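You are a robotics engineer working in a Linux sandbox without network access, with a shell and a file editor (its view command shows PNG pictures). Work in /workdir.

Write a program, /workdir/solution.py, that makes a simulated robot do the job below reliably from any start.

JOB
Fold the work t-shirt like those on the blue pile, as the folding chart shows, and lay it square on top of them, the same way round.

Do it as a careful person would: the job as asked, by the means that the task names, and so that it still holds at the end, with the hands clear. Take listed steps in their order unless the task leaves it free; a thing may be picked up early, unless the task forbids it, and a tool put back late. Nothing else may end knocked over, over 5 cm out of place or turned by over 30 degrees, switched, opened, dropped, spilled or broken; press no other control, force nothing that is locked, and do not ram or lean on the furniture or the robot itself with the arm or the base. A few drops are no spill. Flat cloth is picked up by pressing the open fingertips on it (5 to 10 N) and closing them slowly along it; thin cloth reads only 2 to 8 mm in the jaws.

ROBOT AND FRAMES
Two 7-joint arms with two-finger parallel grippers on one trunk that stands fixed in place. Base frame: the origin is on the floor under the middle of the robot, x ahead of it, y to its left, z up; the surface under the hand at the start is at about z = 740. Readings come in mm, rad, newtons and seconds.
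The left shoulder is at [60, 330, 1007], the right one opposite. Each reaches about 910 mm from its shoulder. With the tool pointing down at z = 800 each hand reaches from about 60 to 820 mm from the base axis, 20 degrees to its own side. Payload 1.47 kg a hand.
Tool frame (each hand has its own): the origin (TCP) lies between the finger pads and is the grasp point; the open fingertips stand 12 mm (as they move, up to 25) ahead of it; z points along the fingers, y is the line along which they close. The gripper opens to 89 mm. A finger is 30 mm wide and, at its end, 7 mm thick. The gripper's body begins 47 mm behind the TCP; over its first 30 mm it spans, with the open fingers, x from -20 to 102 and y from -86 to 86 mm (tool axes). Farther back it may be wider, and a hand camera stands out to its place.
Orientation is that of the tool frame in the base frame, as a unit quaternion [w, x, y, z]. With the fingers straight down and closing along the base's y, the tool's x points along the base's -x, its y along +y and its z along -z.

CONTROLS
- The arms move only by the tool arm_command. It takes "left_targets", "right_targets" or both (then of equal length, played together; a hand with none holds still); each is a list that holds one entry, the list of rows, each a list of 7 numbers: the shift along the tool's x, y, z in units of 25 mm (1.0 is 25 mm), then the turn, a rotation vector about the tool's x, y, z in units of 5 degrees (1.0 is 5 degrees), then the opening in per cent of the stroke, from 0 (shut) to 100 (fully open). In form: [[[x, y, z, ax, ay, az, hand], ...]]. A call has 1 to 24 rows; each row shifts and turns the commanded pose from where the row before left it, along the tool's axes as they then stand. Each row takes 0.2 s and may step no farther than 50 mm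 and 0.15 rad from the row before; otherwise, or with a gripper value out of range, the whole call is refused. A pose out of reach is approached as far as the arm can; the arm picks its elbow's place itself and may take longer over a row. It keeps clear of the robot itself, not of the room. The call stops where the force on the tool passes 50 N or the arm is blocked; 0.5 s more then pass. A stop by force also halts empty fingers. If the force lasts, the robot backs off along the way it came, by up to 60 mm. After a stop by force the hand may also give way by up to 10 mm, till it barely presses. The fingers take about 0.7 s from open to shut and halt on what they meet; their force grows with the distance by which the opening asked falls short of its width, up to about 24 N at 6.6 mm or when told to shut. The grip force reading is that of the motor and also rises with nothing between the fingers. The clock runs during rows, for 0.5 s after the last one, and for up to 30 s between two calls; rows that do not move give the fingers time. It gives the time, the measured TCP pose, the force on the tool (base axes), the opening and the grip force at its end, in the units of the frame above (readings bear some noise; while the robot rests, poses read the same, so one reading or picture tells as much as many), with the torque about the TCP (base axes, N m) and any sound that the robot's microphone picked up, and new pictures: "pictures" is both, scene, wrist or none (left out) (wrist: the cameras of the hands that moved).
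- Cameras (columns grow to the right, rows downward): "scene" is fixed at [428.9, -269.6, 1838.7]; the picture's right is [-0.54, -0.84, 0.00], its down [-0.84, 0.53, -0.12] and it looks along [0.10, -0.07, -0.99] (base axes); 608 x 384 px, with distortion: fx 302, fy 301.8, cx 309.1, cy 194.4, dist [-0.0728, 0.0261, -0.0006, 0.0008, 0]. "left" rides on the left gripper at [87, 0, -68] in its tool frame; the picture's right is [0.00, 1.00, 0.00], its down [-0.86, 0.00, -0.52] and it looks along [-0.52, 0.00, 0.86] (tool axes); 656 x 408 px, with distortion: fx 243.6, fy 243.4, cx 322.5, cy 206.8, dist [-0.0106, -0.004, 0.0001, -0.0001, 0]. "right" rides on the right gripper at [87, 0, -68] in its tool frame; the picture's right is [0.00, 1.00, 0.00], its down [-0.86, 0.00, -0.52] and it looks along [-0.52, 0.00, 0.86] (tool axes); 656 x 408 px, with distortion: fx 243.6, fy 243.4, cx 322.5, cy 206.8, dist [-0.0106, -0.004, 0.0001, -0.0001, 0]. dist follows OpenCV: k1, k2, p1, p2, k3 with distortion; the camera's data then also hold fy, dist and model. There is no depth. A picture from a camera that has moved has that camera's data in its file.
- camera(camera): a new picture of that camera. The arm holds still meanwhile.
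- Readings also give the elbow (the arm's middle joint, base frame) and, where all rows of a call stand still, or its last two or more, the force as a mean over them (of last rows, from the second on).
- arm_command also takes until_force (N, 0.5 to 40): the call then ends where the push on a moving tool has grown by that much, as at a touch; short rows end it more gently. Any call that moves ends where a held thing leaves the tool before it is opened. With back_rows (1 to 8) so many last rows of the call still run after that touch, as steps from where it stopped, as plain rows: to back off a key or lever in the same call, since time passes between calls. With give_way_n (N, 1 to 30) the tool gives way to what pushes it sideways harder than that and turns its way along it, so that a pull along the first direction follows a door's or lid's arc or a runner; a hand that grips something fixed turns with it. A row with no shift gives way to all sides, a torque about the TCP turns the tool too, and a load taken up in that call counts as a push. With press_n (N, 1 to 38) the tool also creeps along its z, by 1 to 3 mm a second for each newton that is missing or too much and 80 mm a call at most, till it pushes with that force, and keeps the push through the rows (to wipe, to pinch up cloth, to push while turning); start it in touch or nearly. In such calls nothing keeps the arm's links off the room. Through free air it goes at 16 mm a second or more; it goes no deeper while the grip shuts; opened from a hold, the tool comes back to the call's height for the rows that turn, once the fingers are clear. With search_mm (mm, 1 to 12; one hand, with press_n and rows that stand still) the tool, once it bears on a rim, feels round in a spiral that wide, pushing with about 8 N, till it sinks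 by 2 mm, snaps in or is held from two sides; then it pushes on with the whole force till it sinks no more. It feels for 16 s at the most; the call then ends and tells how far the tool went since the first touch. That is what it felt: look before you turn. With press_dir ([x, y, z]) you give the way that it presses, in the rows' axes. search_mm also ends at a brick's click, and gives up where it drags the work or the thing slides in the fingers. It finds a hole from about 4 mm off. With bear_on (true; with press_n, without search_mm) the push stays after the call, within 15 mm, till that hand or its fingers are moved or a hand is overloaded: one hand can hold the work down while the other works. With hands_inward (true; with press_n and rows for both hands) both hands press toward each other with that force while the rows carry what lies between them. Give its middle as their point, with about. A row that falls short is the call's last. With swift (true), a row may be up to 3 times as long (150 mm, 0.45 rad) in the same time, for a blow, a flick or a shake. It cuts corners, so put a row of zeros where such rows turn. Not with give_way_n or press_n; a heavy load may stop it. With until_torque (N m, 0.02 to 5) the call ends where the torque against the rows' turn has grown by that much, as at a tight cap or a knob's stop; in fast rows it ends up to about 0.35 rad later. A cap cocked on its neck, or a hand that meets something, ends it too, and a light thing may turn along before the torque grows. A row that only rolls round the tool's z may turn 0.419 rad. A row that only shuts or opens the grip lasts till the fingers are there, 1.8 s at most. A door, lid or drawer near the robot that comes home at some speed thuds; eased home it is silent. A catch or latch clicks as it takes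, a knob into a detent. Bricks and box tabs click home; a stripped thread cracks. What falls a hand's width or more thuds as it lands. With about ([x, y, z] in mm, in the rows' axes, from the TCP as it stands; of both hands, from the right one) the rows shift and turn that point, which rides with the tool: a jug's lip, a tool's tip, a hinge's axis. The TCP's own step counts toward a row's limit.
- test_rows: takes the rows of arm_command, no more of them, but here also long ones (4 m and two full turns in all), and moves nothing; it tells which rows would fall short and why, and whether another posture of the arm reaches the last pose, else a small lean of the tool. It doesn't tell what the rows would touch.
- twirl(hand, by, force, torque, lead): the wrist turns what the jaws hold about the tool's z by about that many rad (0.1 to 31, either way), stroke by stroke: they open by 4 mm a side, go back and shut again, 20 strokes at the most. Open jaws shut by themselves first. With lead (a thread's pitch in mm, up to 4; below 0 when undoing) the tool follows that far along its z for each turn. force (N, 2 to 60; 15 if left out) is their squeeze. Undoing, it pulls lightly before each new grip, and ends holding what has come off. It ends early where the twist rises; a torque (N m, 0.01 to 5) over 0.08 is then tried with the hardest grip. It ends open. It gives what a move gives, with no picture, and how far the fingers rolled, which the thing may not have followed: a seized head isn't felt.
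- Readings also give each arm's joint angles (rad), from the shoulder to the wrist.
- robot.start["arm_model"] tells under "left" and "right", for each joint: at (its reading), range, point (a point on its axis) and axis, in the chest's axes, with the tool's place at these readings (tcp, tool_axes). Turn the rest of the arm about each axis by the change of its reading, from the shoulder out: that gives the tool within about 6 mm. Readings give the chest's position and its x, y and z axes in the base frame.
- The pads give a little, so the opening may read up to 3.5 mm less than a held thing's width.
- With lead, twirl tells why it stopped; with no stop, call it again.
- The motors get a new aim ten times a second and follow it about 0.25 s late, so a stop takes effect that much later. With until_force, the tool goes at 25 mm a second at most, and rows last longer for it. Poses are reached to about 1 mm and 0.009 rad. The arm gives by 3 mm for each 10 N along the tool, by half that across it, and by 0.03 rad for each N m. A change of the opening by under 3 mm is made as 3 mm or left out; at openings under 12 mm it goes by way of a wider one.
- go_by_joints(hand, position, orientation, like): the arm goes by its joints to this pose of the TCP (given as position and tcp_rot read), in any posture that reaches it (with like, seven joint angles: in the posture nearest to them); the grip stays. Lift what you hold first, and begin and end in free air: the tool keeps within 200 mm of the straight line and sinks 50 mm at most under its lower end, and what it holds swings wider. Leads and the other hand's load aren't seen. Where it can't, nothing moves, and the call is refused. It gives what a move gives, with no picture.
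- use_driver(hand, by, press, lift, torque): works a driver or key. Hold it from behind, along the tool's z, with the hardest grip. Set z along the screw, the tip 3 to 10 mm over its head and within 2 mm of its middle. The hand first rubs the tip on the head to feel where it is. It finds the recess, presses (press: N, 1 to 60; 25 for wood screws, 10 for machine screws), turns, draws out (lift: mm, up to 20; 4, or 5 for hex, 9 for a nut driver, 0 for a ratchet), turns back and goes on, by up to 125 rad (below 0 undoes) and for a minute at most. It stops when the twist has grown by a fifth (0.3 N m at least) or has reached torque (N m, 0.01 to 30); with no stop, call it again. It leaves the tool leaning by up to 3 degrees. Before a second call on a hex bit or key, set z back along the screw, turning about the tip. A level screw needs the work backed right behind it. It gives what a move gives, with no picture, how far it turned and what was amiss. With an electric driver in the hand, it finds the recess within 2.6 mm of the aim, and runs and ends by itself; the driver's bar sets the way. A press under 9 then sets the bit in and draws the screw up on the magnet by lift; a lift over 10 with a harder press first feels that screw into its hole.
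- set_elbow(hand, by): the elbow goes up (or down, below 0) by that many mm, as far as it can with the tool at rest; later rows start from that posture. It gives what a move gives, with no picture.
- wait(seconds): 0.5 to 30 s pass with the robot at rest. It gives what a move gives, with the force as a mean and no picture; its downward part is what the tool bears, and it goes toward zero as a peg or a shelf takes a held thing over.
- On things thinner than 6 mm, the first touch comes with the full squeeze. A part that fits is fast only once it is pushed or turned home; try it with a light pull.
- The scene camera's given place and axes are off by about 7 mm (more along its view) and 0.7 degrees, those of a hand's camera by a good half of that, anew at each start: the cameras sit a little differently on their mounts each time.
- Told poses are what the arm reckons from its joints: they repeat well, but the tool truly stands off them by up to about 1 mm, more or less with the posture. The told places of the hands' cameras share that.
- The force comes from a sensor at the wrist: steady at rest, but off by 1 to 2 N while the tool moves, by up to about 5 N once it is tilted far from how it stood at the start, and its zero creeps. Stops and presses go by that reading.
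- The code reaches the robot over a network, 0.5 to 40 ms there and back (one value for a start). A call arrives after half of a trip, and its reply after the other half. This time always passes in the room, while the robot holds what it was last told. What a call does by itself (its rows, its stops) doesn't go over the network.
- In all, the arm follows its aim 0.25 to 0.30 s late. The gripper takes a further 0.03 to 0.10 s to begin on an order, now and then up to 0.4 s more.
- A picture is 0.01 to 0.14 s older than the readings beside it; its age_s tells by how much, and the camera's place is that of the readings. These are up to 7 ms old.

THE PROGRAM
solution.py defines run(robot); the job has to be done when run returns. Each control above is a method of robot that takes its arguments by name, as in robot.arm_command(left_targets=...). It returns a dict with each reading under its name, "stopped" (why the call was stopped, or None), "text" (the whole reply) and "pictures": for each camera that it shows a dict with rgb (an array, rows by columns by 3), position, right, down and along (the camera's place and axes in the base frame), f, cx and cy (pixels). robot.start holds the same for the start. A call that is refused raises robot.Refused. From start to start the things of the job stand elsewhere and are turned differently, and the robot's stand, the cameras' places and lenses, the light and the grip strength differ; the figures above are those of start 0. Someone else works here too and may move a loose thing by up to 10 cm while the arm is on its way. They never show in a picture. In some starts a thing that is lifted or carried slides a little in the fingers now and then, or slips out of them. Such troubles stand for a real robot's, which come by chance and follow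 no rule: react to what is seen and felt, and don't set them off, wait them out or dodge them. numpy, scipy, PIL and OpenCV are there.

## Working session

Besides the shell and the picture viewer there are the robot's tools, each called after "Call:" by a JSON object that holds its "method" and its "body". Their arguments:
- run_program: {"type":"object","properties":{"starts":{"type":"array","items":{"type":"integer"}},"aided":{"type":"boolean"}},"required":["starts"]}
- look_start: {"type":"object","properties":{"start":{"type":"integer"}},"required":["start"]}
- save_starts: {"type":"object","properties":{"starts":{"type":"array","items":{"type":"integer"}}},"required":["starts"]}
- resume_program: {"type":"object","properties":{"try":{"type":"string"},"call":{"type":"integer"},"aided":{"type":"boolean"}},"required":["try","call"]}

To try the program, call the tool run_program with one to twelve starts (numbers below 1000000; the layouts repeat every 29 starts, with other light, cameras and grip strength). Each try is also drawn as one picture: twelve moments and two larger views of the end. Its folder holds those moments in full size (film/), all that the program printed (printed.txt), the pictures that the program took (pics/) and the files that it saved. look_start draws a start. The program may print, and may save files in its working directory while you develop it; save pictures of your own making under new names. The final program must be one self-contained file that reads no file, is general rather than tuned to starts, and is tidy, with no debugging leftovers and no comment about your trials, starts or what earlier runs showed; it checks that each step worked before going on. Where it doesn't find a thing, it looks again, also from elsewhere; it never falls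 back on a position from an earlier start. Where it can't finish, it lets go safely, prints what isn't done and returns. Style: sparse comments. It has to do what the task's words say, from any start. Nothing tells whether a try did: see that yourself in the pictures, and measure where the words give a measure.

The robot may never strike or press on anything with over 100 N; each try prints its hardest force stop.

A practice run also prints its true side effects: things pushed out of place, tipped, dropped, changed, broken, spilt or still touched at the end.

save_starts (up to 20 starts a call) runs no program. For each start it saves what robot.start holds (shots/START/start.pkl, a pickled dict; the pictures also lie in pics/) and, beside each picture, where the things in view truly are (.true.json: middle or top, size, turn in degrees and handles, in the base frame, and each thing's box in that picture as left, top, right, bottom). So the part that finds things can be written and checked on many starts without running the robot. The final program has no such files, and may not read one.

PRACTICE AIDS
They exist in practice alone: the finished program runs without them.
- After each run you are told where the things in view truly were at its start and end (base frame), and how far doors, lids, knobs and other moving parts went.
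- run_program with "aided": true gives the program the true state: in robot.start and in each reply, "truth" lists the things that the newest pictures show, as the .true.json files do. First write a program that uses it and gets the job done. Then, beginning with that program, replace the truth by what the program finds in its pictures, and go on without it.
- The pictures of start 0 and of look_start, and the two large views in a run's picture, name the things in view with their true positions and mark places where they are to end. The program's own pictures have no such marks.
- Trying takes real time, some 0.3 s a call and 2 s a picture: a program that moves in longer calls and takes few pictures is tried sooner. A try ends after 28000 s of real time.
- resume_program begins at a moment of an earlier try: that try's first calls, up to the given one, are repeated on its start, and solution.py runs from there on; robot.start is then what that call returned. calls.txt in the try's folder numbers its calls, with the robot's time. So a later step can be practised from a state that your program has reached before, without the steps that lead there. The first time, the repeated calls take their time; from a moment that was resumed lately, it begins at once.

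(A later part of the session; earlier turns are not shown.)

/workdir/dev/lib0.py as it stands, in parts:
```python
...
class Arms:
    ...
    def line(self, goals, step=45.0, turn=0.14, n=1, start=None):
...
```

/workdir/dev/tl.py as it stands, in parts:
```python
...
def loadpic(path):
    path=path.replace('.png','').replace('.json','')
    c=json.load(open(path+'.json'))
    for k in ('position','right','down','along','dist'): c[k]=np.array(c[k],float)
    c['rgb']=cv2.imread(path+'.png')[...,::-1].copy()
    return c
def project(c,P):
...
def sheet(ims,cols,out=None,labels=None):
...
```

```bash
cd /workdir/runs; cut -c1-420 011_start24/printed.txt | head -40; echo; cut -c1-330 005_start4/printed.txt | head -60
```

```text
begin 1798370264.2116702
  ! right hand out of reach, approached as far as the arm can: row 12 (row 12: the arm would meet the robot's body; short by 12.0 mm and 0.14 rad)
[([464.0, -655.0, 749.0], -97.0, 0), ([470.0, -658.0, 769.0], -95.0, 0), ([453.0, -651.0, 789.0], -96.0, 0)]
  ! right hand out of reach, approached as far as the arm can: row 1 (row 1: the arm would meet the robot's body; short by 33.0 mm and 0.122 rad)
Traceback (most recent call last):
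  File "solution.py", line 200, in run
    A.go(dict(right=(v3(s, 900), tool(-180), 100)), dict(right=(v3(s, 850), R, 100)), dict(right=(v3(s, 762), R, 100)))
    ~~~~^^^^^^^^^^^^^^^^^^^^^^^^^^^^^^^^^^^^^^^^^^^^^^^^^^^^^^^^^^^^^^^^^^^^^^^^^^^^^^^^^^^^^^^^^^^^^^^^^^^^^^^^^^^^^^^
  File "solution.py", line 93, in go
    return self.play(self.route(legs, **kw), pictures=pictures, **(cmd or {}))
           ~~~~~~~~~^^^^^^^^^^^^^^^^^^^^^^^^^^^^^^^^^^^^^^^^^^^^^^^^^^^^^^^^^^
  File "solution.py", line 54, in play
    self.last = self.robot.arm_command(**args, **kw)
                ~~~~~~~~~~~~~~~~~~~~~~^^^^^^^^^^^^^^
Refused: row 1 steps farther than a row can; nothing moved

angle -1.8051919863572632 False 1798367491.3834174
   touch {'left': (np.float64(4.0), np.float64(765.7), -0.9), 'right': (np.float64(2.1), np.float64(766.3), -1.5)}
   shut {'left': (np.float64(2.9), np.float64(767.3), 2.0), 'right': (np.float64(3.0), np.float64(767.2), 4.8)} 18.6
hang t=26.7 stop= None
    left [688.0, -189.0, 1388.2] err [ 1.   1.  -1.8] F [-0.1, 1.4, -1.3] w 2.4 gf 27.7 q [0.787, 0.806, -0.138, 0.665, 0.469, -0.033, 0.321]
    right [293.3, -190.0, 1390.7] err [0.3 0.  0.7] F [1.0, -0.4, -0.8] w 4.4 gf 2.6 q [0.848, -1.052, -0.058, 2.044, -0.298, 1.126, 0.768]
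    real 199 ([[730.0, -202.0, 789.0], [320.0, -135.0, 792.0], [268.0, -195.0, 1238.0], [686.0, -144.0, 1274.0]], [518.0, -249.0, 1371.0], 1415.0, 0.12)
laid t=34.2 stop= None
    left [684.9, 421.4, 779.7] err [-2.1  1.4 -0.3] F [0.2, 0.0, 0.0] w 2.4 gf 27.5 q [0.232, 0.838, -0.508, 1.471, 0.461, 0.951, -0.403]
    right [293.7, 420.4, 782.0] err [0.7 0.4 2. ] F [-0.1, -0.9, -0.2] w 4.8 gf 3.8 q [1.243, 1.129, 0.049, 0.96, -0.056, 0.67, 1.29]
    real 277 ([[715.0, -118.0, 742.0], [293.0, -103.0, 742.0], [202.0, 329.0, 765.0], [745.0, 324.0, 741.0]], [493.0, 381.0, 764.0], 803.0, 0.79)
  ! right hand out of reach, approached as far as the arm can: row 5 (row 5: the arm would meet the other arm; short by 5.0 mm and 0.0 rad)
look t=43.3 stop= None
    left [498.5, 420.5, 1076.8] err [ -1.5   0.5 -73.2] F [-0.1, 0.1, 0.0] w 88.7 gf 0.0 q [0.663, -0.169, -0.705, 1.873, -0.293, 1.403, -1.555]
    right [427.3, -331.1, 1149.2] err [-2.7 -1.1 -0.8] F [-0.4, -0.2, 0.1] w 88.7 gf 0.1 q [0.599, -0.365, -0.367, 1.854, -0.3, 1.665, -1.337]
    real 296 ([[715.0, -118.0, 742.0], [293.0, -103.0, 742.0], [186.0, 338.0, 766.0], [745.0, 325.0, 741.0]], [494.0, 392.0, 772.0], 791.0, 0.8)
```

View /workdir/runs/005_start4/film.png

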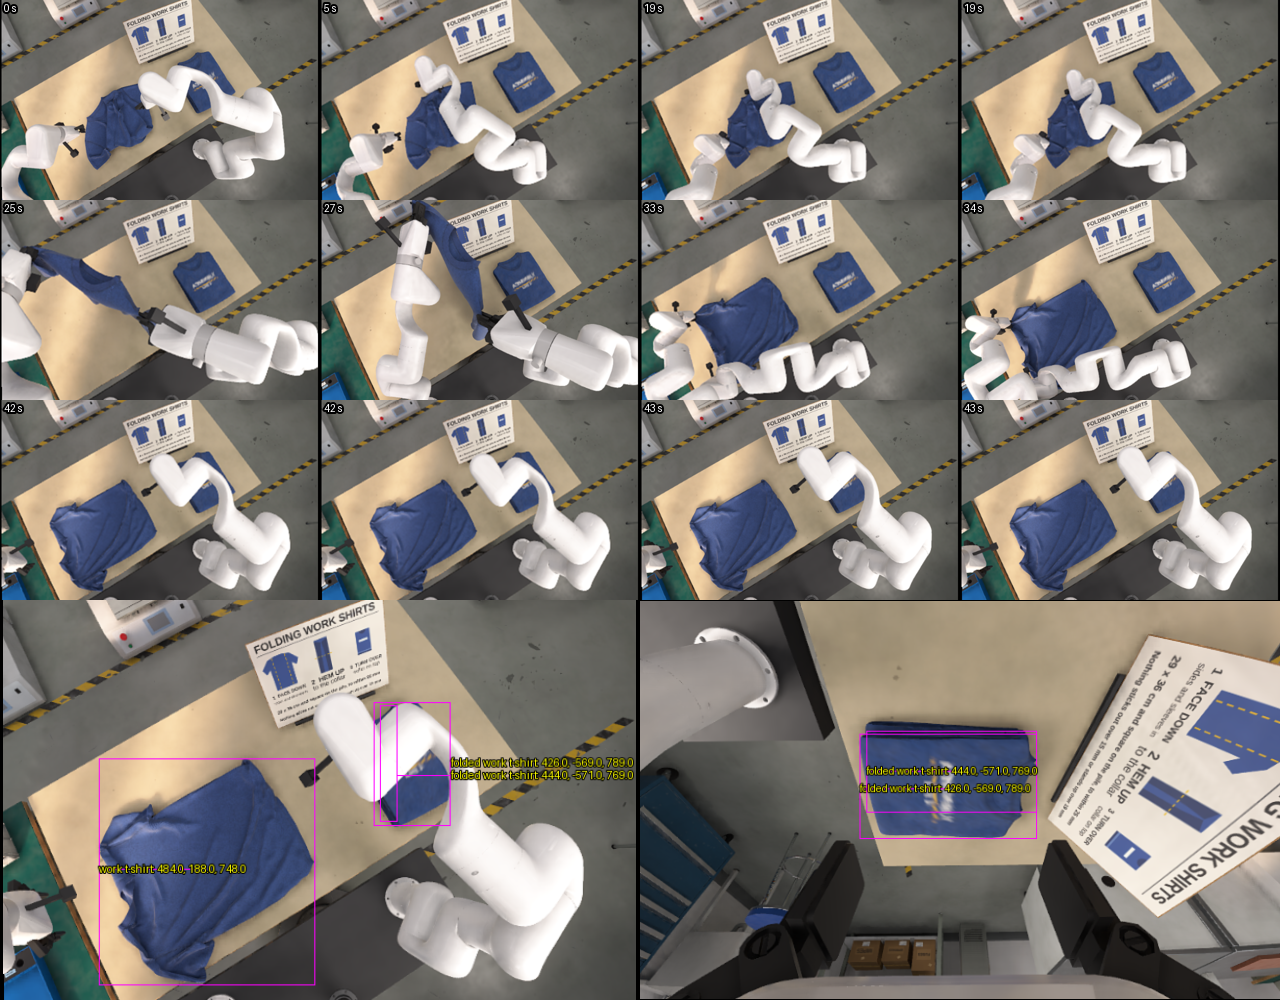

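```bash
cd /workdir/dev; cat > t1.py <<'E'
from tl import *
ims=[];labs=[]
for s in (0,1,2,3,4,5):
    for h in ('left','right'):
        c=loadpic(f'/workdir/shots/{s}/pics/000_{h}')
        im=c['rgb'][200:408,100:556,::-1]
        ims.append((255*(im/255.)**0.6).astype(np.uint8)); labs.append(f"{s}{h} {c['f']} {c['cx']}")
sheet(ims,3,'/workdir/v/a.png',labs)
E
python3 t1.py
```

```text
(no output)
```

View /workdir/v/a.png

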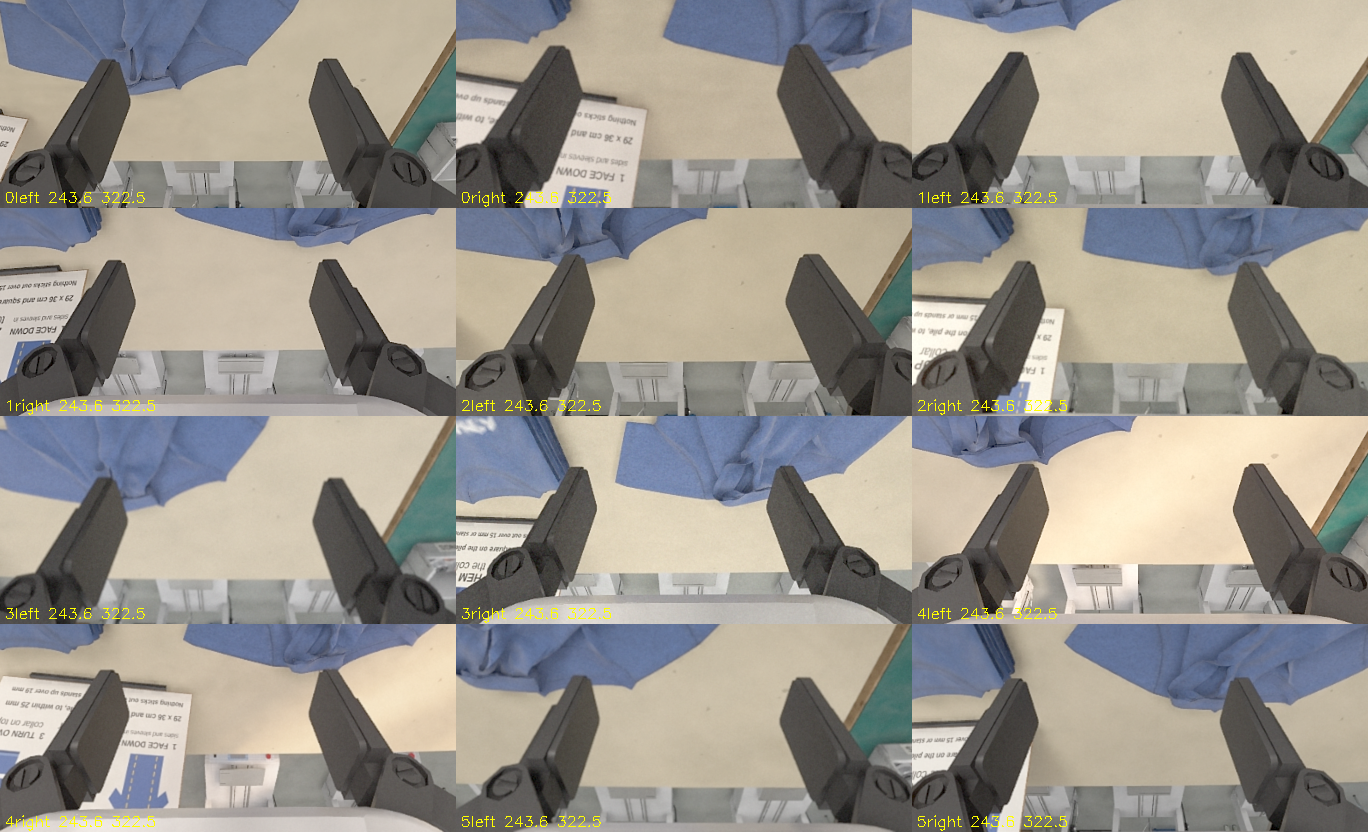

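```bash
cd /workdir/dev; cat > t2.py <<'E'
from tl import *
import pickle
from scipy.spatial.transform import Rotation as Rot
s=pickle.load(open('../shots/5/start.pkl','rb'))
c=loadpic('/workdir/shots/5/pics/000_left')
q=s['left_tcp_rot'];R=Rot.from_quat([q[1],q[2],q[3],q[0]]).as_matrix();p=np.array(s['left_position'])
im=(255*(c['rgb'][...,::-1]/255.)**0.5).astype(np.uint8)
S=5
big=cv2.resize(im[230:408,380:530],None,fx=S,fy=S,interpolation=cv2.INTER_CUBIC)
def pt(P):
    u=project(c,p+R@np.array(P,float)); return tuple(np.round((u-[380,230]+0.5)*S-0.5).astype(int))
for a,b in [((15,44.4,12.5),(-15,44.4,12.5)),((-15,44.4,12.5),(-15,44.4,-30)),((15,44.4,12.5),(15,44.4,-30)),((15,44.4,12.5),(15,51.4,12.5)),((15,51.4,12.5),(15,51.4,-5))]:
    cv2.line(big,pt(a),pt(b),(0,0,255),1)
cv2.imwrite('/workdir/v/a.png',big)
E
python3 t2.py
```

```text
(no output)
```

View /workdir/v/a.png

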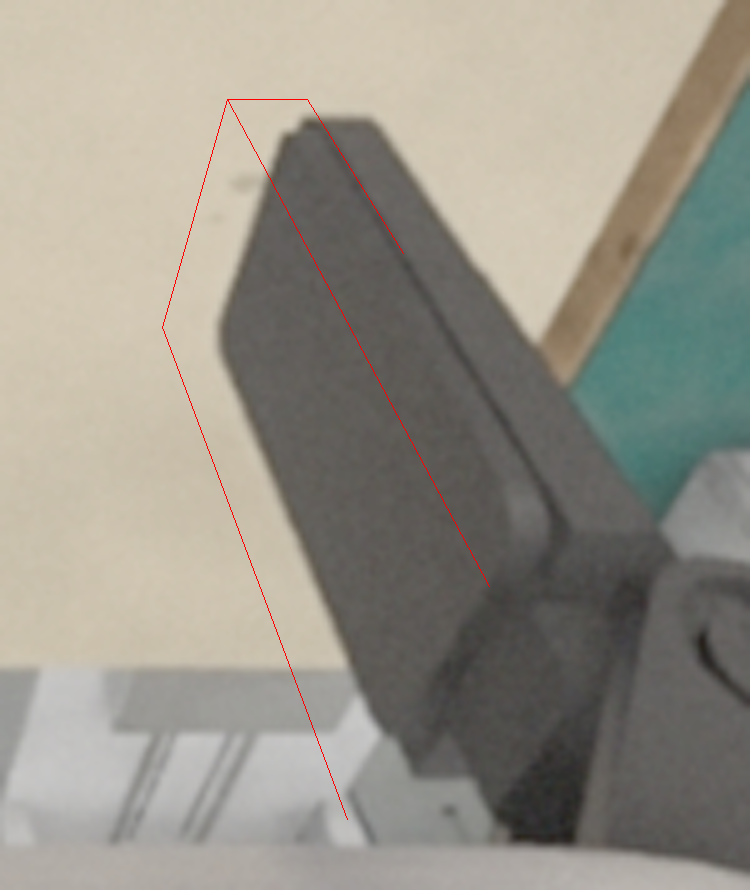

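```bash
cd /workdir/dev; cat > t3.py <<'E'
from tl import *
import pickle
from scipy.spatial.transform import Rotation as Rot
from scipy.ndimage import map_coordinates
from scipy.optimize import least_squares
def load(s,h):
    st=pickle.load(open(f'../shots/{s}/start.pkl','rb'))
    c=dict(st['pictures'][h])
    q=st[h+'_tcp_rot'];R=Rot.from_quat([q[1],q[2],q[3],q[0]]).as_matrix();p=np.array(st[h+'_position'])
    return c,p,R,st[h+'_width']
M=[]
for s in range(29):
    for h in ('left','right'):
        c,p,R,w=load(s,h)
        M.append([*(R.T@(c['position']-p)),*(R.T@c['along']),*(R.T@c['right']),w,c['f'],c['cx'],c['cy']])
M=np.array(M);np.set_printoptions(precision=4,suppress=True);print(M.mean(0));print(M.std(0))
E
python3 t3.py
```

```text
[ 86.5192   0.0478 -68.4087  -0.5168   0.0001   0.8561   0.0002   1.
  -0.      88.7828 243.6    322.5    206.8   ]
[0.4763 0.4639 0.3016 0.0008 0.001  0.0005 0.0011 0.     0.001  0.0591
 0.     0.     0.    ]
```

```bash
cd /workdir/dev; cat > t3.py <<'E'
from tl import *
import pickle,time
from scipy.spatial.transform import Rotation as Rot
from scipy.ndimage import map_coordinates
from scipy.optimize import least_squares
def load(s,h):
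    st=pickle.load(open(f'../shots/{s}/start.pkl','rb'))
    c=dict(st['pictures'][h])
    q=st[h+'_tcp_rot'];R=Rot.from_quat([q[1],q[2],q[3],q[0]]).as_matrix();p=np.array(st[h+'_position'])
    return c,p,R,st[h+'_width']
POS=np.array([86.5,0,-68.4]); AX=np.array([[0,1,0],[-.8561,0,-.5168],[-.5168,0,.8561]])
def proj(c,P,x):
    d=(P-POS-x[...,None,:3])@AX.T
    if x.shape[-1]>3: d=d@Rot.from_rotvec(x[3:]).as_matrix()
    xy=d[...,:2]/d[...,2:]; r2=(xy**2).sum(-1,keepdims=True)
    return xy*(1+c['dist'][0]*r2+c['dist'][1]*r2*r2)*[c['f'],c['fy']]+[c['cx'],c['cy']]
def model(m):
    tip,far,top,o0,o1=m
    segs=[((12,44.4,tip),(-12,44.4,tip),10),((-far,44.4,8),(-far,44.4,-15),10),((top,47.5,12.5),(top,50.5,12.5),5),((15,o0,10),(15,o1,-8),10)]
    P=[];T=[];K=[]
    for sg in (1,-1):
        for k,(a,b,n) in enumerate(segs):
            a,b=np.array(a)*[1,sg,1],np.array(b)*[1,sg,1]
            P+=list(np.linspace(a,b,n));T+=[(b-a)/np.linalg.norm(b-a)]*n;K+=[k]*n
    return np.array(P),np.array(T),np.array(K)
def fit(c,m):
    P,T,K=model(m)
    x=np.zeros(3)
    u=proj(c,P,x);t=proj(c,P+T,x)-u;n=t[:,::-1]*[1,-1];n/=np.linalg.norm(n,axis=1,keepdims=True)
    mid=proj(c,np.c_[P[:,0]*0+5,np.sign(P[:,1])*46,P[:,2]*0],x)
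    n*=np.sign(((u-mid)*n).sum(1))[:,None]
    L=np.log(c['rgb'].astype(np.float32).max(2)+8)
    at=lambda I,u:map_coordinates(I,[u[...,1],u[...,0]],order=1,mode='nearest')
    B=cv2.GaussianBlur(L,(0,0),1.5)
    g=np.stack(np.meshgrid(*[np.arange(-14,14.1,1.4)]*3),-1).reshape(-1,3)
    U=proj(c,P,g);sc=np.clip(at(B,U+2.5*n)-at(B,U-2.5*n),-.3,.6).mean(1)
    x=np.r_[g[sc.argmax()],0,0,0]
    B=cv2.GaussianBlur(c['rgb'].astype(np.float32).max(2),(0,0),0.7)
    s=np.arange(-4,4.01,.25)
    for it in range(2):
        u=proj(c,P,x);prof=at(B,u[:,None]+(s[:,None]+1)*n[:,None])-at(B,u[:,None]+(s[:,None]-1)*n[:,None])
        w=np.clip(prof-0.6*prof.max(1,keepdims=True),0,None)+1e-9
        e=u+n*((w*s).sum(1)/w.sum(1))[:,None]
        res=lambda x:((proj(c,P,x)-e)*n).sum(1)
        x=least_squares(lambda x:np.r_[res(x)/1.0,x[:3]/8,x[3:]/.005],x,loss='soft_l1',f_scale=.5).x
    return x,res(x),K,sc.max()
if __name__=='__main__':
  np.set_printoptions(precision=2,suppress=True,linewidth=150)
  m=[12.5,15,15,51.8,54]
  data=[load(s,h)[0] for s in range(29) for h in ('left','right')]
  t0=time.time()
  out=[fit(c,m) for c in data];print(time.time()-t0)
  X=np.array([o[0] for o in out]);X[:,3:]*=57.3
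  print(X.mean(0),X.std(0));print(np.c_[X,[np.median(abs(o[1])) for o in out],[o[3] for o in out]][:16])
  print(np.mean([o[1] for o in out],0))
E
python3 t3.py
```

```text
6.232203006744385
[ 0.24  0.46  2.02 -0.02 -0.   -0.05] [2.93 2.67 3.38 0.02 0.05 0.23]
[[ 3.46  1.69  0.93 -0.03  0.04  0.11  0.33  0.6 ]
 [-8.37 -0.11  5.6  -0.02 -0.    0.29  0.43  0.57]
 [-0.8   2.26  1.41 -0.04  0.02 -0.08  0.58  0.6 ]
 [ 3.01  0.39 -3.18 -0.05  0.03  0.2   0.43  0.6 ]
 [-6.42 -5.36  4.15 -0.04  0.02  0.07  0.52  0.58]
 [-0.38 -0.63  1.6   0.   -0.13 -0.2   0.53  0.57]
 [ 1.54  1.21  4.67 -0.02 -0.01 -0.16  0.65  0.59]
 [ 4.35 -1.24 -5.67 -0.06  0.02  0.26  0.51  0.59]
 [-3.08 -2.7   1.35 -0.05 -0.04  0.09  0.5   0.6 ]
 [-2.04  1.81 -1.58 -0.03  0.07  0.18  0.47  0.57]
 [ 0.21 -5.67  0.36 -0.02 -0.   -0.46  0.62  0.58]
 [ 0.12  2.87  1.51 -0.04  0.06  0.22  0.42  0.58]
 [ 3.72  1.43  3.49 -0.02 -0.01 -0.34  0.51  0.59]
 [-4.16  0.76  4.61  0.02 -0.05 -0.12  0.47  0.54]
 [ 3.48 -5.35 -6.62 -0.03 -0.04 -0.02  0.53  0.6 ]
 [-2.31  3.3   3.12 -0.04 -0.01 -0.22  0.5   0.54]]
[ 0.03  0.    0.04  0.05  0.06  0.06  0.05  0.06  0.07  0.16  0.67  0.71  0.71  0.71  0.73  0.75  0.74  0.73  0.68  0.63 -0.16 -0.25 -0.27 -0.23
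 -0.18 -0.62 -0.18  0.32  0.87  1.4   1.98  2.5   1.2   1.41  1.98 -0.08 -0.   -0.18 -0.09 -0.01  0.07  0.07  0.02  0.12  0.21  0.74  0.69  0.73
  0.76  0.76  0.76  0.77  0.71  0.68  0.69 -0.1  -0.18 -0.24 -0.26 -0.27 -0.66 -0.08  0.36  0.87  1.39  1.93  2.5   1.22  1.62  1.74]
```

```bash
cd /workdir/dev; cat > t4.py <<'E'
from t3 import *
import t3
np.set_printoptions(precision=2,suppress=True,linewidth=150)
def model(m):
    y,tip,far,top,o0,o1=m
    segs=[((12,y,tip),(-12,y,tip),10),((-far,y,8),(-far,y,-15),10),((top,y+3,tip),(top,y+6,tip),5),((15,o0,10),(15,o1,-2),7)]
    P=[];T=[];K=[]
    for sg in (1,-1):
        for k,(a,b,n) in enumerate(segs):
            a,b=np.array(a)*[1,sg,1],np.array(b)*[1,sg,1]
            P+=list(np.linspace(a,b,n));T+=[(b-a)/np.linalg.norm(b-a)]*n;K+=[k]*n
    return np.array(P),np.array(T),np.array(K)
t3.model=model
data=[load(s,h)[0] for s in range(29) for h in ('left','right')]
def f(m):
    out=[fit(c,m) for c in data]
    X=np.array([o[0] for o in out]);r=np.median([o[1] for o in out],0)
    print(m,X.mean(0)[:3],X.std(0),np.abs(r).max(),flush=True)
    return np.r_[X.mean(0)[:3],r]
m=np.array([45,12.5,15,15,52.3,55.])
for it in range(2):
    r=f(m);J=np.array([(f(m+0.3*e)-r)/.3 for e in np.eye(6)]).T
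    m=m-np.linalg.solve(J.T@J+0.05*np.eye(6),J.T@r)
print(f(m))
E
python3 t4.py
```

```text
[45.  12.5 15.  15.  52.3 55. ] [1.12 0.46 0.95] [2.97 2.72 3.42 0.   0.   0.  ] 3.822903405935261
[45.3 12.5 15.  15.  52.3 55. ] [1.65 0.46 0.44] [2.98 2.74 3.45 0.   0.   0.  ] 3.6731193435509972
[45.  12.8 15.  15.  52.3 55. ] [1.13 0.46 1.25] [2.97 2.72 3.42 0.   0.   0.  ] 3.785497744505272
[45.  12.5 15.3 15.  52.3 55. ] [1.02 0.46 0.98] [2.97 2.72 3.42 0.   0.   0.  ] 3.853349198835311
[45.  12.5 15.  15.3 52.3 55. ] [1.27 0.46 1.02] [2.97 2.72 3.42 0.   0.   0.  ] 3.7483278802800735
[45.  12.5 15.  15.  52.6 55. ] [1.16 0.46 0.9 ] [2.98 2.72 3.42 0.   0.   0.  ] 3.8108964201712086
[45.  12.5 15.  15.  52.3 55.3] [1.13 0.46 0.95] [2.97 2.72 3.42 0.   0.   0.  ] 3.891805943116582
[45.34 12.85 15.12 14.74 53.26 52.36] [1.3  0.45 0.71] [2.97 2.75 3.45 0.   0.   0.  ] 1.3185933476738936
[45.64 12.85 15.12 14.74 53.26 52.36] [1.78 0.46 0.33] [2.98 2.77 3.48 0.   0.   0.  ] 1.9323264343337594
[45.34 13.15 15.12 14.74 53.26 52.36] [1.3  0.45 1.  ] [2.97 2.75 3.45 0.   0.   0.  ] 1.2920660154628238
[45.34 12.85 15.42 14.74 53.26 52.36] [1.16 0.45 0.72] [2.98 2.74 3.44 0.   0.   0.  ] 1.1384897756179346
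[45.34 12.85 15.12 15.04 53.26 52.36] [1.4  0.45 0.81] [2.97 2.75 3.45 0.   0.   0.  ] 1.4610793792722871
[45.34 12.85 15.12 14.74 53.56 52.36] [1.34 0.45 0.63] [2.98 2.75 3.45 0.   0.   0.  ] 1.4164096778073176
[45.34 12.85 15.12 14.74 53.26 52.66] [1.35 0.44 0.64] [2.98 2.75 3.45 0.   0.   0.  ] 0.7364758327355625
[45.09 11.9  15.61 14.21 52.21 52.27] [0.4  0.44 0.22] [2.96 2.73 3.43 0.   0.   0.  ] 0.2878821139011789
[ 0.4   0.44  0.22  0.29 -0.07 -0.03 -0.01 -0.01 -0.02 -0.01 -0.01 -0.01  0.03  0.01  0.02  0.01 -0.01 -0.01  0.01 -0.01 -0.04 -0.04 -0.08  0.02
 -0.04 -0.03 -0.04 -0.02  0.07 -0.04 -0.03 -0.05 -0.01  0.02 -0.01  0.28 -0.08 -0.08 -0.05 -0.01  0.01  0.05  0.02  0.06  0.09  0.07  0.09  0.06
  0.06  0.06  0.04  0.02  0.01 -0.06 -0.    0.07  0.   -0.04 -0.05 -0.07  0.08  0.01  0.02  0.05  0.08  0.13  0.15]
```

```bash
cd /workdir/dev; cat > p0_head.py <<'E'
"""Fold the work t-shirt as the chart shows and lay it on the pile.

Lengths are mm and angles degrees, in the base frame, unless said otherwise.
"""
import math
import re

import cv2
import numpy as np
from scipy import ndimage
from scipy.optimize import least_squares, minimize
from scipy.spatial.transform import Rotation

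HANDS = ("left", "right")
SHOULDER = {"left": np.array([60.0, 330.0, 1007.0]), "right": np.array([60.0, -330.0, 1007.0])}
TABLE = 740.0
OPEN = 89.0


class Trouble(Exception):
    """A step did not work."""


def unit(angle):
    return np.array([math.cos(math.radians(angle)), math.sin(math.radians(angle))])


def heading(v):
    return math.degrees(math.atan2(v[1], v[0]))


def wrap(angle, middle=0.0, period=360.0):
    return (angle - middle + period / 2) % period - period / 2 + middle


def length(v):
    return np.linalg.norm(v, axis=-1)


E
cat > p1_arms.py <<'E'
# ---------------------------------------------------------------- arms

def pose(xy, z, yaw, gap, lean=(0.0, 0.0)):
    """Middle of the fingertips, turn about the vertical, jaw gap, and the way the tips lean."""
    return np.array([xy[0], xy[1], z, yaw, gap, lean[0], lean[1]], float)


def changed(p, shift=(0.0, 0.0), z=None, yaw=None, gap=None, lean=None):
    return pose(p[:2] + shift, p[2] if z is None else z, p[3] if yaw is None else yaw,
                p[4] if gap is None else gap, p[5:] if lean is None else lean)


def tip_length(gap):
    return np.interp(gap, [0, 30, 45, 60, 75, OPEN], [24.6, 24.6, 23.6, 21.0, 17.0, 12.5])


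def tool_axis(lean):
    size = np.radians(length(lean))[..., None]
    return np.concatenate([np.radians(lean) * np.sinc(size / np.pi), -np.cos(size)], -1)


def tool_poses(hand, poses):
    """TCP positions and rotations for poses; the tool leans as far as the reach demands."""
    poses = np.atleast_2d(poses)
    tips, back = poses[:, :3] - SHOULDER[hand], 247.0 + tip_length(poses[:, 4])
    outward = tips[:, :2] / length(tips[:, :2])[:, None]
    extra = np.arange(0.0, 110.0, 0.5)
    axis = tool_axis(poses[:, None, 5:] + extra[:, None] * outward[:, None])
    wrist = tips[:, None] - back[:, None, None] * axis
    along = (wrist * axis).sum(-1)
    stretch = np.hypot(along, length(wrist - along[..., None] * axis) - 76.0)
    more = extra[np.maximum(stretch, 620.0).argmin(1)]
    cramped = np.clip(220.0 - length(wrist[:, 0, :2]), 0.0, 120.0) * (tips[:, 2] < 0)
    lean = poses[:, 5:] + (more - np.degrees(cramped / back))[:, None] * outward
    tilt = Rotation.from_rotvec(np.c_[lean[:, 1], -lean[:, 0], 0 * more], degrees=True)
    turn = tilt * Rotation.from_euler("z", poses[:, 3], degrees=True) * Rotation.from_rotvec([0, np.pi, 0])
    return poses[:, :3] - tip_length(poses[:, 4])[:, None] * tool_axis(lean), turn


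def lowest(hand, p):
    """How far the lowest finger corner lies under the middle of the fingertips."""
    axes = tool_poses(hand, p)[1][0].as_matrix()
    return 14.0 * abs(axes[2, 0]) + (p[4] / 2 + 6.0) * abs(axes[2, 1])


def jaw_yaw(hand, closing, camera):
    """Yaw that closes the jaws along one heading, with the camera nearest to another."""
    yaw = wrap(closing + 90.0, camera + 180.0, 180.0)
    return wrap(yaw, 180.0 if hand == "left" else -180.0)


class Arms:
    """Plays paths of poses as rows and keeps track of where the hands were sent."""

    def __init__(self, robot):
        self.robot, self.reply = robot, robot.start
        self.sent = {h: self.measured(h) for h in HANDS}
        self.at = {h: self.read_pose(h, 0.0, self.gap(h)) for h in HANDS}

    def measured(self, hand):
        w, x, y, z = self.reply[hand + "_tcp_rot"]
        return np.array(self.reply[hand + "_position"], float), Rotation.from_quat([x, y, z, w])

    def gap(self, hand):
        return self.reply[hand + "_width"]

    def force(self, hand):
        return np.array(self.reply[hand + "_wrist_force"], float)

    def read_pose(self, hand, near_yaw, gap):
        place, turn = self.measured(hand)
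        axis = turn.apply([0, 0, 1])
        lean = unit(heading(axis)) * math.degrees(math.acos(np.clip(-axis[2], -1, 1)))
        upright = Rotation.from_rotvec([-lean[1], lean[0], 0], degrees=True) * turn
        tip = place + tip_length(gap) * axis
        return pose(tip, tip[2], wrap(heading(upright.apply([-1, 0, 0])), near_yaw), gap, lean)

    def miss(self, hand):
        return length(self.measured(hand)[0] - tool_poses(hand, self.at[hand])[0][0])

    def sample(self, start, goals, step, least):
        """Poses from start to goals, spaced so that no row is too long for any hand."""
        share = np.linspace(0, 1, 25)
        cost = np.full(24, 1e-6)
        for h, goal in goals.items():
            places, turns = tool_poses(h, start[h] + share[:, None] * (goal - start[h]))
            angles = (turns[:-1].inv() * turns[1:]).magnitude()
            roll_only = abs(goal[3] - start[h][3]) / 24 * math.pi / 180
            cost = np.maximum(cost, np.maximum(length(np.diff(places, axis=0)) / step,
                                               np.maximum(angles, roll_only) / 0.13))
        total = np.r_[0, np.cumsum(cost)]
        count = max(least, math.ceil(total[-1] - 0.02))
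        shares = np.interp(np.linspace(0, total[-1], count + 1)[1:], total, share)
        return [{h: start[h] + s * (goals[h] - start[h]) for h in goals} for s in shares]

    def move(self, *legs, step=46.0, pictures=None, **options):
        """Each leg maps hands to poses, and may hold its own "step" and least number of "rows"."""
        hands = [h for h in HANDS if any(h in leg for leg in legs)]
        here, path = {h: self.at[h] for h in hands}, []
        for leg in legs:
            goals = {h: leg.get(h, here[h]) for h in hands}
            path += self.sample(here, goals, leg.get("step", step), leg.get("rows", 1))
            here = goals
        shortfalls = 0
        while path:
            done = self.send(path[:24], pictures if len(path) <= 24 else None, options)
            if self.reply["stopped"] and "out of reach" not in self.reply["stopped"]:
                if "until_force" in options:
                    return self.reply
                raise Trouble("a move was stopped: " + self.reply["stopped"])
            shortfalls += done < len(path[:24])
            if shortfalls > 5:
                raise Trouble("an arm cannot get where it should")
            path = path[done + 2 * (done < len(path[:24])):] or path[-1:] * (done < len(path[:24]))
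        return self.reply

    def send(self, path, pictures, options):
        """One call; gives how many poses of the path were passed."""
        hands = list(path[0])
        aims = {h: tool_poses(h, [p[h] for p in path]) for h in hands}
        rows, now, passed = {h: [] for h in hands}, {h: self.sent[h] for h in hands}, []
        for k, poses in enumerate(path):
            shift = {h: aims[h][0][k] - now[h][0] for h in hands}
            turn = {h: (now[h][1].inv() * aims[h][1][k]).as_rotvec() for h in hands}
            parts = max(1, *(math.ceil(max(length(shift[h]) / 49.5, length(turn[h]) / 0.148)) for h in hands))
            for part in range(parts):
                if len(passed) == 24:
                    break
                for h in hands:
                    place, axes = now[h]
                    rows[h].append([*axes.inv().apply(shift[h] / parts) / 25.0, *np.degrees(turn[h] / parts) / 5.0,
                                    np.clip(100.0 * poses[h][4] / OPEN, 0.0, 100.0)])
                    now[h] = place + shift[h] / parts, axes * Rotation.from_rotvec(turn[h] / parts)
                passed.append(k + (part == parts - 1))
        targets = {h + "_targets": [np.array(rows[h]).tolist()] for h in hands}
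        self.reply = self.robot.arm_command(**targets, **options, **({"pictures": pictures} if pictures else {}))
        short = re.search(r"out of reach.*?row (\d+)", self.reply["text"])
        done = passed[int(short.group(1)) - 1] if short else passed[-1]
        for h in hands:
            self.at[h] = path[max(done, 1) - 1][h]
            place, axes = self.measured(h)
            if short or self.reply["stopped"]:
                self.sent[h] = place, axes
                if not short:
                    self.at[h] = self.read_pose(h, self.at[h][3], self.at[h][4])
            elif length(self.force(h)) < 2.5:
                drift = (now[h][1].inv() * axes).as_rotvec()
                self.sent[h] = (now[h][0] + place) / 2, now[h][1] * Rotation.from_rotvec(drift / 2)
            else:
                self.sent[h] = now[h]
        return done

    def reposture(self, hand, goal):
        """Go to a pose in free air with the elbow straight above the arm."""
        (place,), turn = tool_poses(hand, goal)
        side = -1.0 if hand == "left" else 1.0
        bearing = heading(place - SHOULDER[hand])
        like = [math.radians(side * bearing), -0.1, 0.0, 1.7, 0.0, 1.5,
                math.radians(side * (bearing - goal[3]) - 180.0)]
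        x, y, z, w = turn[0].as_quat().tolist()
        try:
            self.reply = self.robot.go_by_joints(hand=hand, position=place.tolist(), orientation=[w, x, y, z], like=like)
        except self.robot.Refused:
            return self.move({hand: goal})
        self.sent[hand] = self.measured(hand)
        self.at[hand] = changed(goal, gap=self.at[hand][4])
        return self.reply


E
cat > p2_eyes.py <<'E'
# ---------------------------------------------------------------- cameras

CAMERA_PLACE = np.array([86.5, 0.0, -68.4])
CAMERA_AXES = np.array([[0, 1, 0], [-0.8561, 0, -0.5168], [-0.5168, 0, 0.8561]])
CELL = 2.0
ORIGIN = np.array([100.0, -1000.0])
GRID = ORIGIN + CELL * np.stack(np.mgrid[:476, :876], -1).astype(np.float32)


def pixels(picture, points):
    """Pixel places of points given in a camera's axes."""
    depth = np.maximum(points[..., 2:], 1.0)
    xy = np.clip(points[..., :2] / depth, -2.0, 2.0)
    r2 = (xy * xy).sum(-1, keepdims=True)
    k1, k2 = picture["dist"][:2]
    return xy * (1 + k1 * r2 + k2 * r2 * r2) * [picture["f"], picture["fy"]] + [picture["cx"], picture["cy"]]


def probe(image, uv):
    return ndimage.map_coordinates(image, [uv[..., 1], uv[..., 0]], order=1, mode="nearest")


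def in_camera(points, mount):
    """Tool-frame points in the axes of a hand camera that is off its mount by (shift, turn)."""
    return (points - CAMERA_PLACE - mount[:3]) @ CAMERA_AXES.T @ Rotation.from_rotvec(mount[3:]).as_matrix()


def find_mount(picture):
    """How a hand camera sits on its mount, from the outline of the open fingers in its picture."""
    edges = [((12, 45.1, 11.9), (-12, 45.1, 11.9), 10), ((-15.6, 45.1, 8), (-15.6, 45.1, -15), 10),
             ((14.2, 48.1, 11.9), (14.2, 51.1, 11.9), 5), ((15, 52.2, 9), (15, 52.2, -2), 7)]
    points = np.concatenate([np.linspace(a, b, n) * [1, s, 1] for s in (1, -1) for a, b, n in edges])
    ways = np.concatenate([np.tile(np.subtract(b, a) * [1, s, 1], (n, 1)) for s in (1, -1) for a, b, n in edges])

    def seen(p, mount=np.zeros(6)):
        return pixels(picture, in_camera(p, mount))

    normal = (seen(points + 0.01 * ways) - seen(points))[:, ::-1] * [1, -1]
    inside = seen(np.sign(points) * [0, 46, 0] + [5, 0, 0])
    normal *= (np.sign(((seen(points) - inside) * normal).sum(1)) / length(normal))[:, None]
    light = picture["rgb"].max(2).astype(np.float32)
    soft, sharp = cv2.GaussianBlur(np.log(light + 8), (0, 0), 1.5), cv2.GaussianBlur(light, (0, 0), 0.7)
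    shifts = np.mgrid[-14:14.1:1.4, -14:14.1:1.4, -14:14.1:1.4].reshape(3, -1).T
    uv = seen(points - shifts[:, None])
    contrast = np.clip(probe(soft, uv + 2.5 * normal) - probe(soft, uv - 2.5 * normal), -0.3, 0.6).mean(1)
    if contrast.max() < 0.4:
        return None
    mount, span = np.r_[shifts[contrast.argmax()], 0, 0, 0], np.arange(-4, 4.01, 0.25)
    for _ in range(2):
        line = seen(points, mount)[:, None] + span[:, None] * normal[:, None]
        rise = probe(sharp, line + normal[:, None]) - probe(sharp, line - normal[:, None])
        weight = np.clip(rise - 0.6 * rise.max(1, keepdims=True), 0, None)[..., None] + 1e-9
        edge = (weight * line).sum(1) / weight.sum(1)
        mount = least_squares(lambda m: np.r_[((seen(points, m) - edge) * normal).sum(1), m[:3] / 8, m[3:] / 0.005],
                              mount, loss="soft_l1", f_scale=0.5).x
    return mount


class View:
    """One picture of a hand camera, with the camera's place corrected for its mount."""

    def __init__(self, picture, mount):
        self.picture = picture
        told = np.array([picture["right"], picture["down"], picture["along"]])
        self.place = picture["position"] + mount[:3] @ CAMERA_AXES.T @ told
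        self.axes = Rotation.from_rotvec(mount[3:]).as_matrix().T @ told
        self.rgb = picture["rgb"].astype(np.float32)
        self.clear = np.full(self.rgb.shape[:2], 255, np.uint8)
        for s in (1, -1):
            finger = np.array([(x, s * y, z) for x in (-19, 19) for y, z in ((42, 15), (56, 15), (42, -40), (85, -40))])
            cv2.fillConvexPoly(self.clear, cv2.convexHull(pixels(picture, in_camera(finger, mount)).astype(np.int32)), 0)
        self.clear[335:] = 0
        self.clear = cv2.erode(self.clear, np.ones((5, 5), np.uint8), borderValue=0)

    def project(self, xy, z):
        points = np.concatenate([xy, np.broadcast_to(z, xy.shape[:-1])[..., None]], -1)
        return pixels(self.picture, (points - self.place) @ self.axes.T)


def cells(xy):
    return (np.asarray(xy) - ORIGIN)[..., ::-1] / CELL


class Plan:
    """A top view of the plane at height z, each place taken from the picture that sees it most squarely."""

    def __init__(self, views, z=TABLE + 4):
        self.views = views
        self.rgb = np.zeros(GRID.shape[:2] + (3,), np.float32)
        self.cloth = np.zeros(GRID.shape[:2], bool)
        best = np.zeros(GRID.shape[:2])
        for view in views:
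            uv = view.project(GRID, z).astype(np.float32)
            rgb = cv2.remap(view.rgb, uv, None, cv2.INTER_LINEAR)
            clear = cv2.remap(view.clear, uv, None, cv2.INTER_NEAREST) > 0
            worth = clear / np.hypot(length(GRID - view.place[:2]), 0.5 * (view.place[2] - z))
            take = worth > best
            self.rgb[take], self.cloth[take], best[take] = rgb[take], is_blue(rgb, clear)[take], worth[take]
        self.seen = best > 0
        self.cloth = ndimage.binary_opening(self.cloth, iterations=1)


def is_blue(rgb, valid):
    red, green, blue = np.moveaxis(cv2.GaussianBlur(rgb, (0, 0), 0.6), -1, 0)
    tint = (blue - red) / (red + green + blue + 20)
    cloth, table = valid & (tint > 0.08) & (blue > 1.12 * green), valid & (tint < -0.01)
    if cloth.sum() < 200 or table.sum() < 200:
        return cloth
    limit = 0.6 * np.median(tint[table]) + 0.4 * np.median(tint[cloth])
    return valid & (tint > max(limit, 0.03)) & (blue > 1.04 * green)


E
cat > dbg.py <<'E'
import pickle, time
T0 = time.time()
def truth(r):
    t = r.get("truth") or []
    t = t["things"] if isinstance(t, dict) else t
    return next((x for x in t if x["name"] == "work t-shirt"), None)

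def note(A, tag):
    r = A.reply
    t = truth(r)
    print("%-8s t=%.0f real=%d" % (tag, r["time_s"], time.time() - T0), " | ".join("%s w=%.1f g=%.0f Fz=%.1f miss=%.1f" % (h[0], r[h + "_width"], r[h + "_grip_force"], A.force(h)[2], A.miss(h)) for h in HANDS),
          *([np.array(t["own_corners"], int).tolist(), np.array(t["neck"], int).tolist(), t["top_z"], t["lies_open"]] if t else []))

_send = Arms.send
def send(self, path, pictures, options):
    done = _send(self, path, pictures, options)
    for line in self.reply["text"].split("\n"):
        if not line.startswith(("time_s", "left_", "right_", "chest", "truth")) and not (self.reply["stopped"] and "until_force" in options):
            print("  !", "t=%.1f" % self.reply["time_s"], line[:220])
    return done
Arms.send = send

E
cat > x1.py <<'E'
def run(robot):
    A = Arms(robot)
    A.move({h: changed(A.at[h], z=1150) for h in HANDS}); note(A, "up")
    A.reposture("right", pose((480, -480), 1190, -90, OPEN)); note(A, "r"); print(A.reply["right_joint angles"])
    A.reposture("left", pose((520, 250), 1190, 270, OPEN)); note(A, "l"); print(A.reply["left_joint angles"])
    A.move({h: A.at[h] for h in HANDS}, pictures="wrist"); note(A, "pic")
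    A.move(dict(left=pose((520, 480), 1190, 270, OPEN), right=pose((560, -130), 1190, -90, OPEN)), dict(rows=1), pictures="wrist"); note(A, "pic")
    print(A.reply["right_joint angles"], A.reply["left_joint angles"])
E
cat mk.sh; ./mk.sh p0_head.py p1_arms.py p2_eyes.py dbg.py x1.py; python3 -c "
import sys; sys.path.insert(0,'/workdir')
from solution import *
import pickle
class R: 
    start=pickle.load(open('../shots/3/start.pkl','rb'))
    def arm_command(s,**k): print({a:np.round(b,2).shape for a,b in k.items()}); return s.start
A=Arms(R()); print(A.at)
A.move({h: changed(A.at[h], z=1150) for h in HANDS})
print(find_mount(R.start['pictures']['left']))
print(tool_poses('left',pose((688,-189),1380,180,0))[1].apply([0,0,1]))
"
```

```text
#!/bin/bash
cd /workdir; cat "$@" > solution.py; python3 -m py_compile solution.py; date
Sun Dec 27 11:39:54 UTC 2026cat: p0_head.py: No such file or directory
cat: p1_arms.py: No such file or directory
cat: p2_eyes.py: No such file or directory
cat: dbg.py: No such file or directory
cat: x1.py: No such file or directory
Traceback (most recent call last):
  File "<string>", line 8, in <module>
    A=Arms(R()); print(A.at)
      ^^^^
NameError: name 'Arms' is not defined
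```

```bash
cd /workdir/dev; cat > mk.sh <<'E'
#!/bin/bash
cd /workdir/dev; cat "$@" > ../solution.py; python3 -m py_compile ../solution.py; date
E
./mk.sh p0_head.py p1_arms.py p2_eyes.py dbg.py x1.py; python3 -c "
import sys; sys.path.insert(0,'/workdir')
from solution import *
import pickle
class R: 
    start=pickle.load(open('../shots/3/start.pkl','rb'))
    def arm_command(s,**k): print({a:np.round(b,2) for a,b in k.items()}); return s.start
A=Arms(R()); print(A.at)
A.move({h: changed(A.at[h], z=1150) for h in HANDS})
print(find_mount(R.start['pictures']['left']))
print(tool_poses('left',pose((688,-189),1380,180,0))[1].apply([0,0,1]))
"
```

```text
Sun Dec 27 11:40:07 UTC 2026
{'left': array([ 427.2       ,  178.3       , 1031.43571429,    0.        ,
         88.8       ,    0.        ,    0.        ]), 'right': array([ 435.        , -158.        , 1033.43571429,    0.        ,
         88.8       ,    0.        ,    0.        ])}
{'left_targets': array([[[ 0.  ,  0.  , -1.58,  0.  , -0.  ,  0.  , 99.78],
        [-0.  ,  0.  , -1.58,  0.  ,  0.  ,  0.  , 99.78],
        [-0.  ,  0.  , -1.58,  0.  ,  0.  ,  0.  , 99.78]]]), 'right_targets': array([[[ 0.  ,  0.  , -1.55,  0.  , -0.  ,  0.  , 99.78],
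        [-0.  ,  0.  , -1.55,  0.  ,  0.  ,  0.  , 99.78],
        [-0.  ,  0.  , -1.55,  0.  ,  0.  ,  0.  , 99.78]]])}
[ 1.62089440e+00  1.22356098e+00  2.91452887e+00  2.82962813e-04
 -1.88966105e-04 -2.90704567e-03]
[[ 0.77080137 -0.63701578 -0.00872654]]
```

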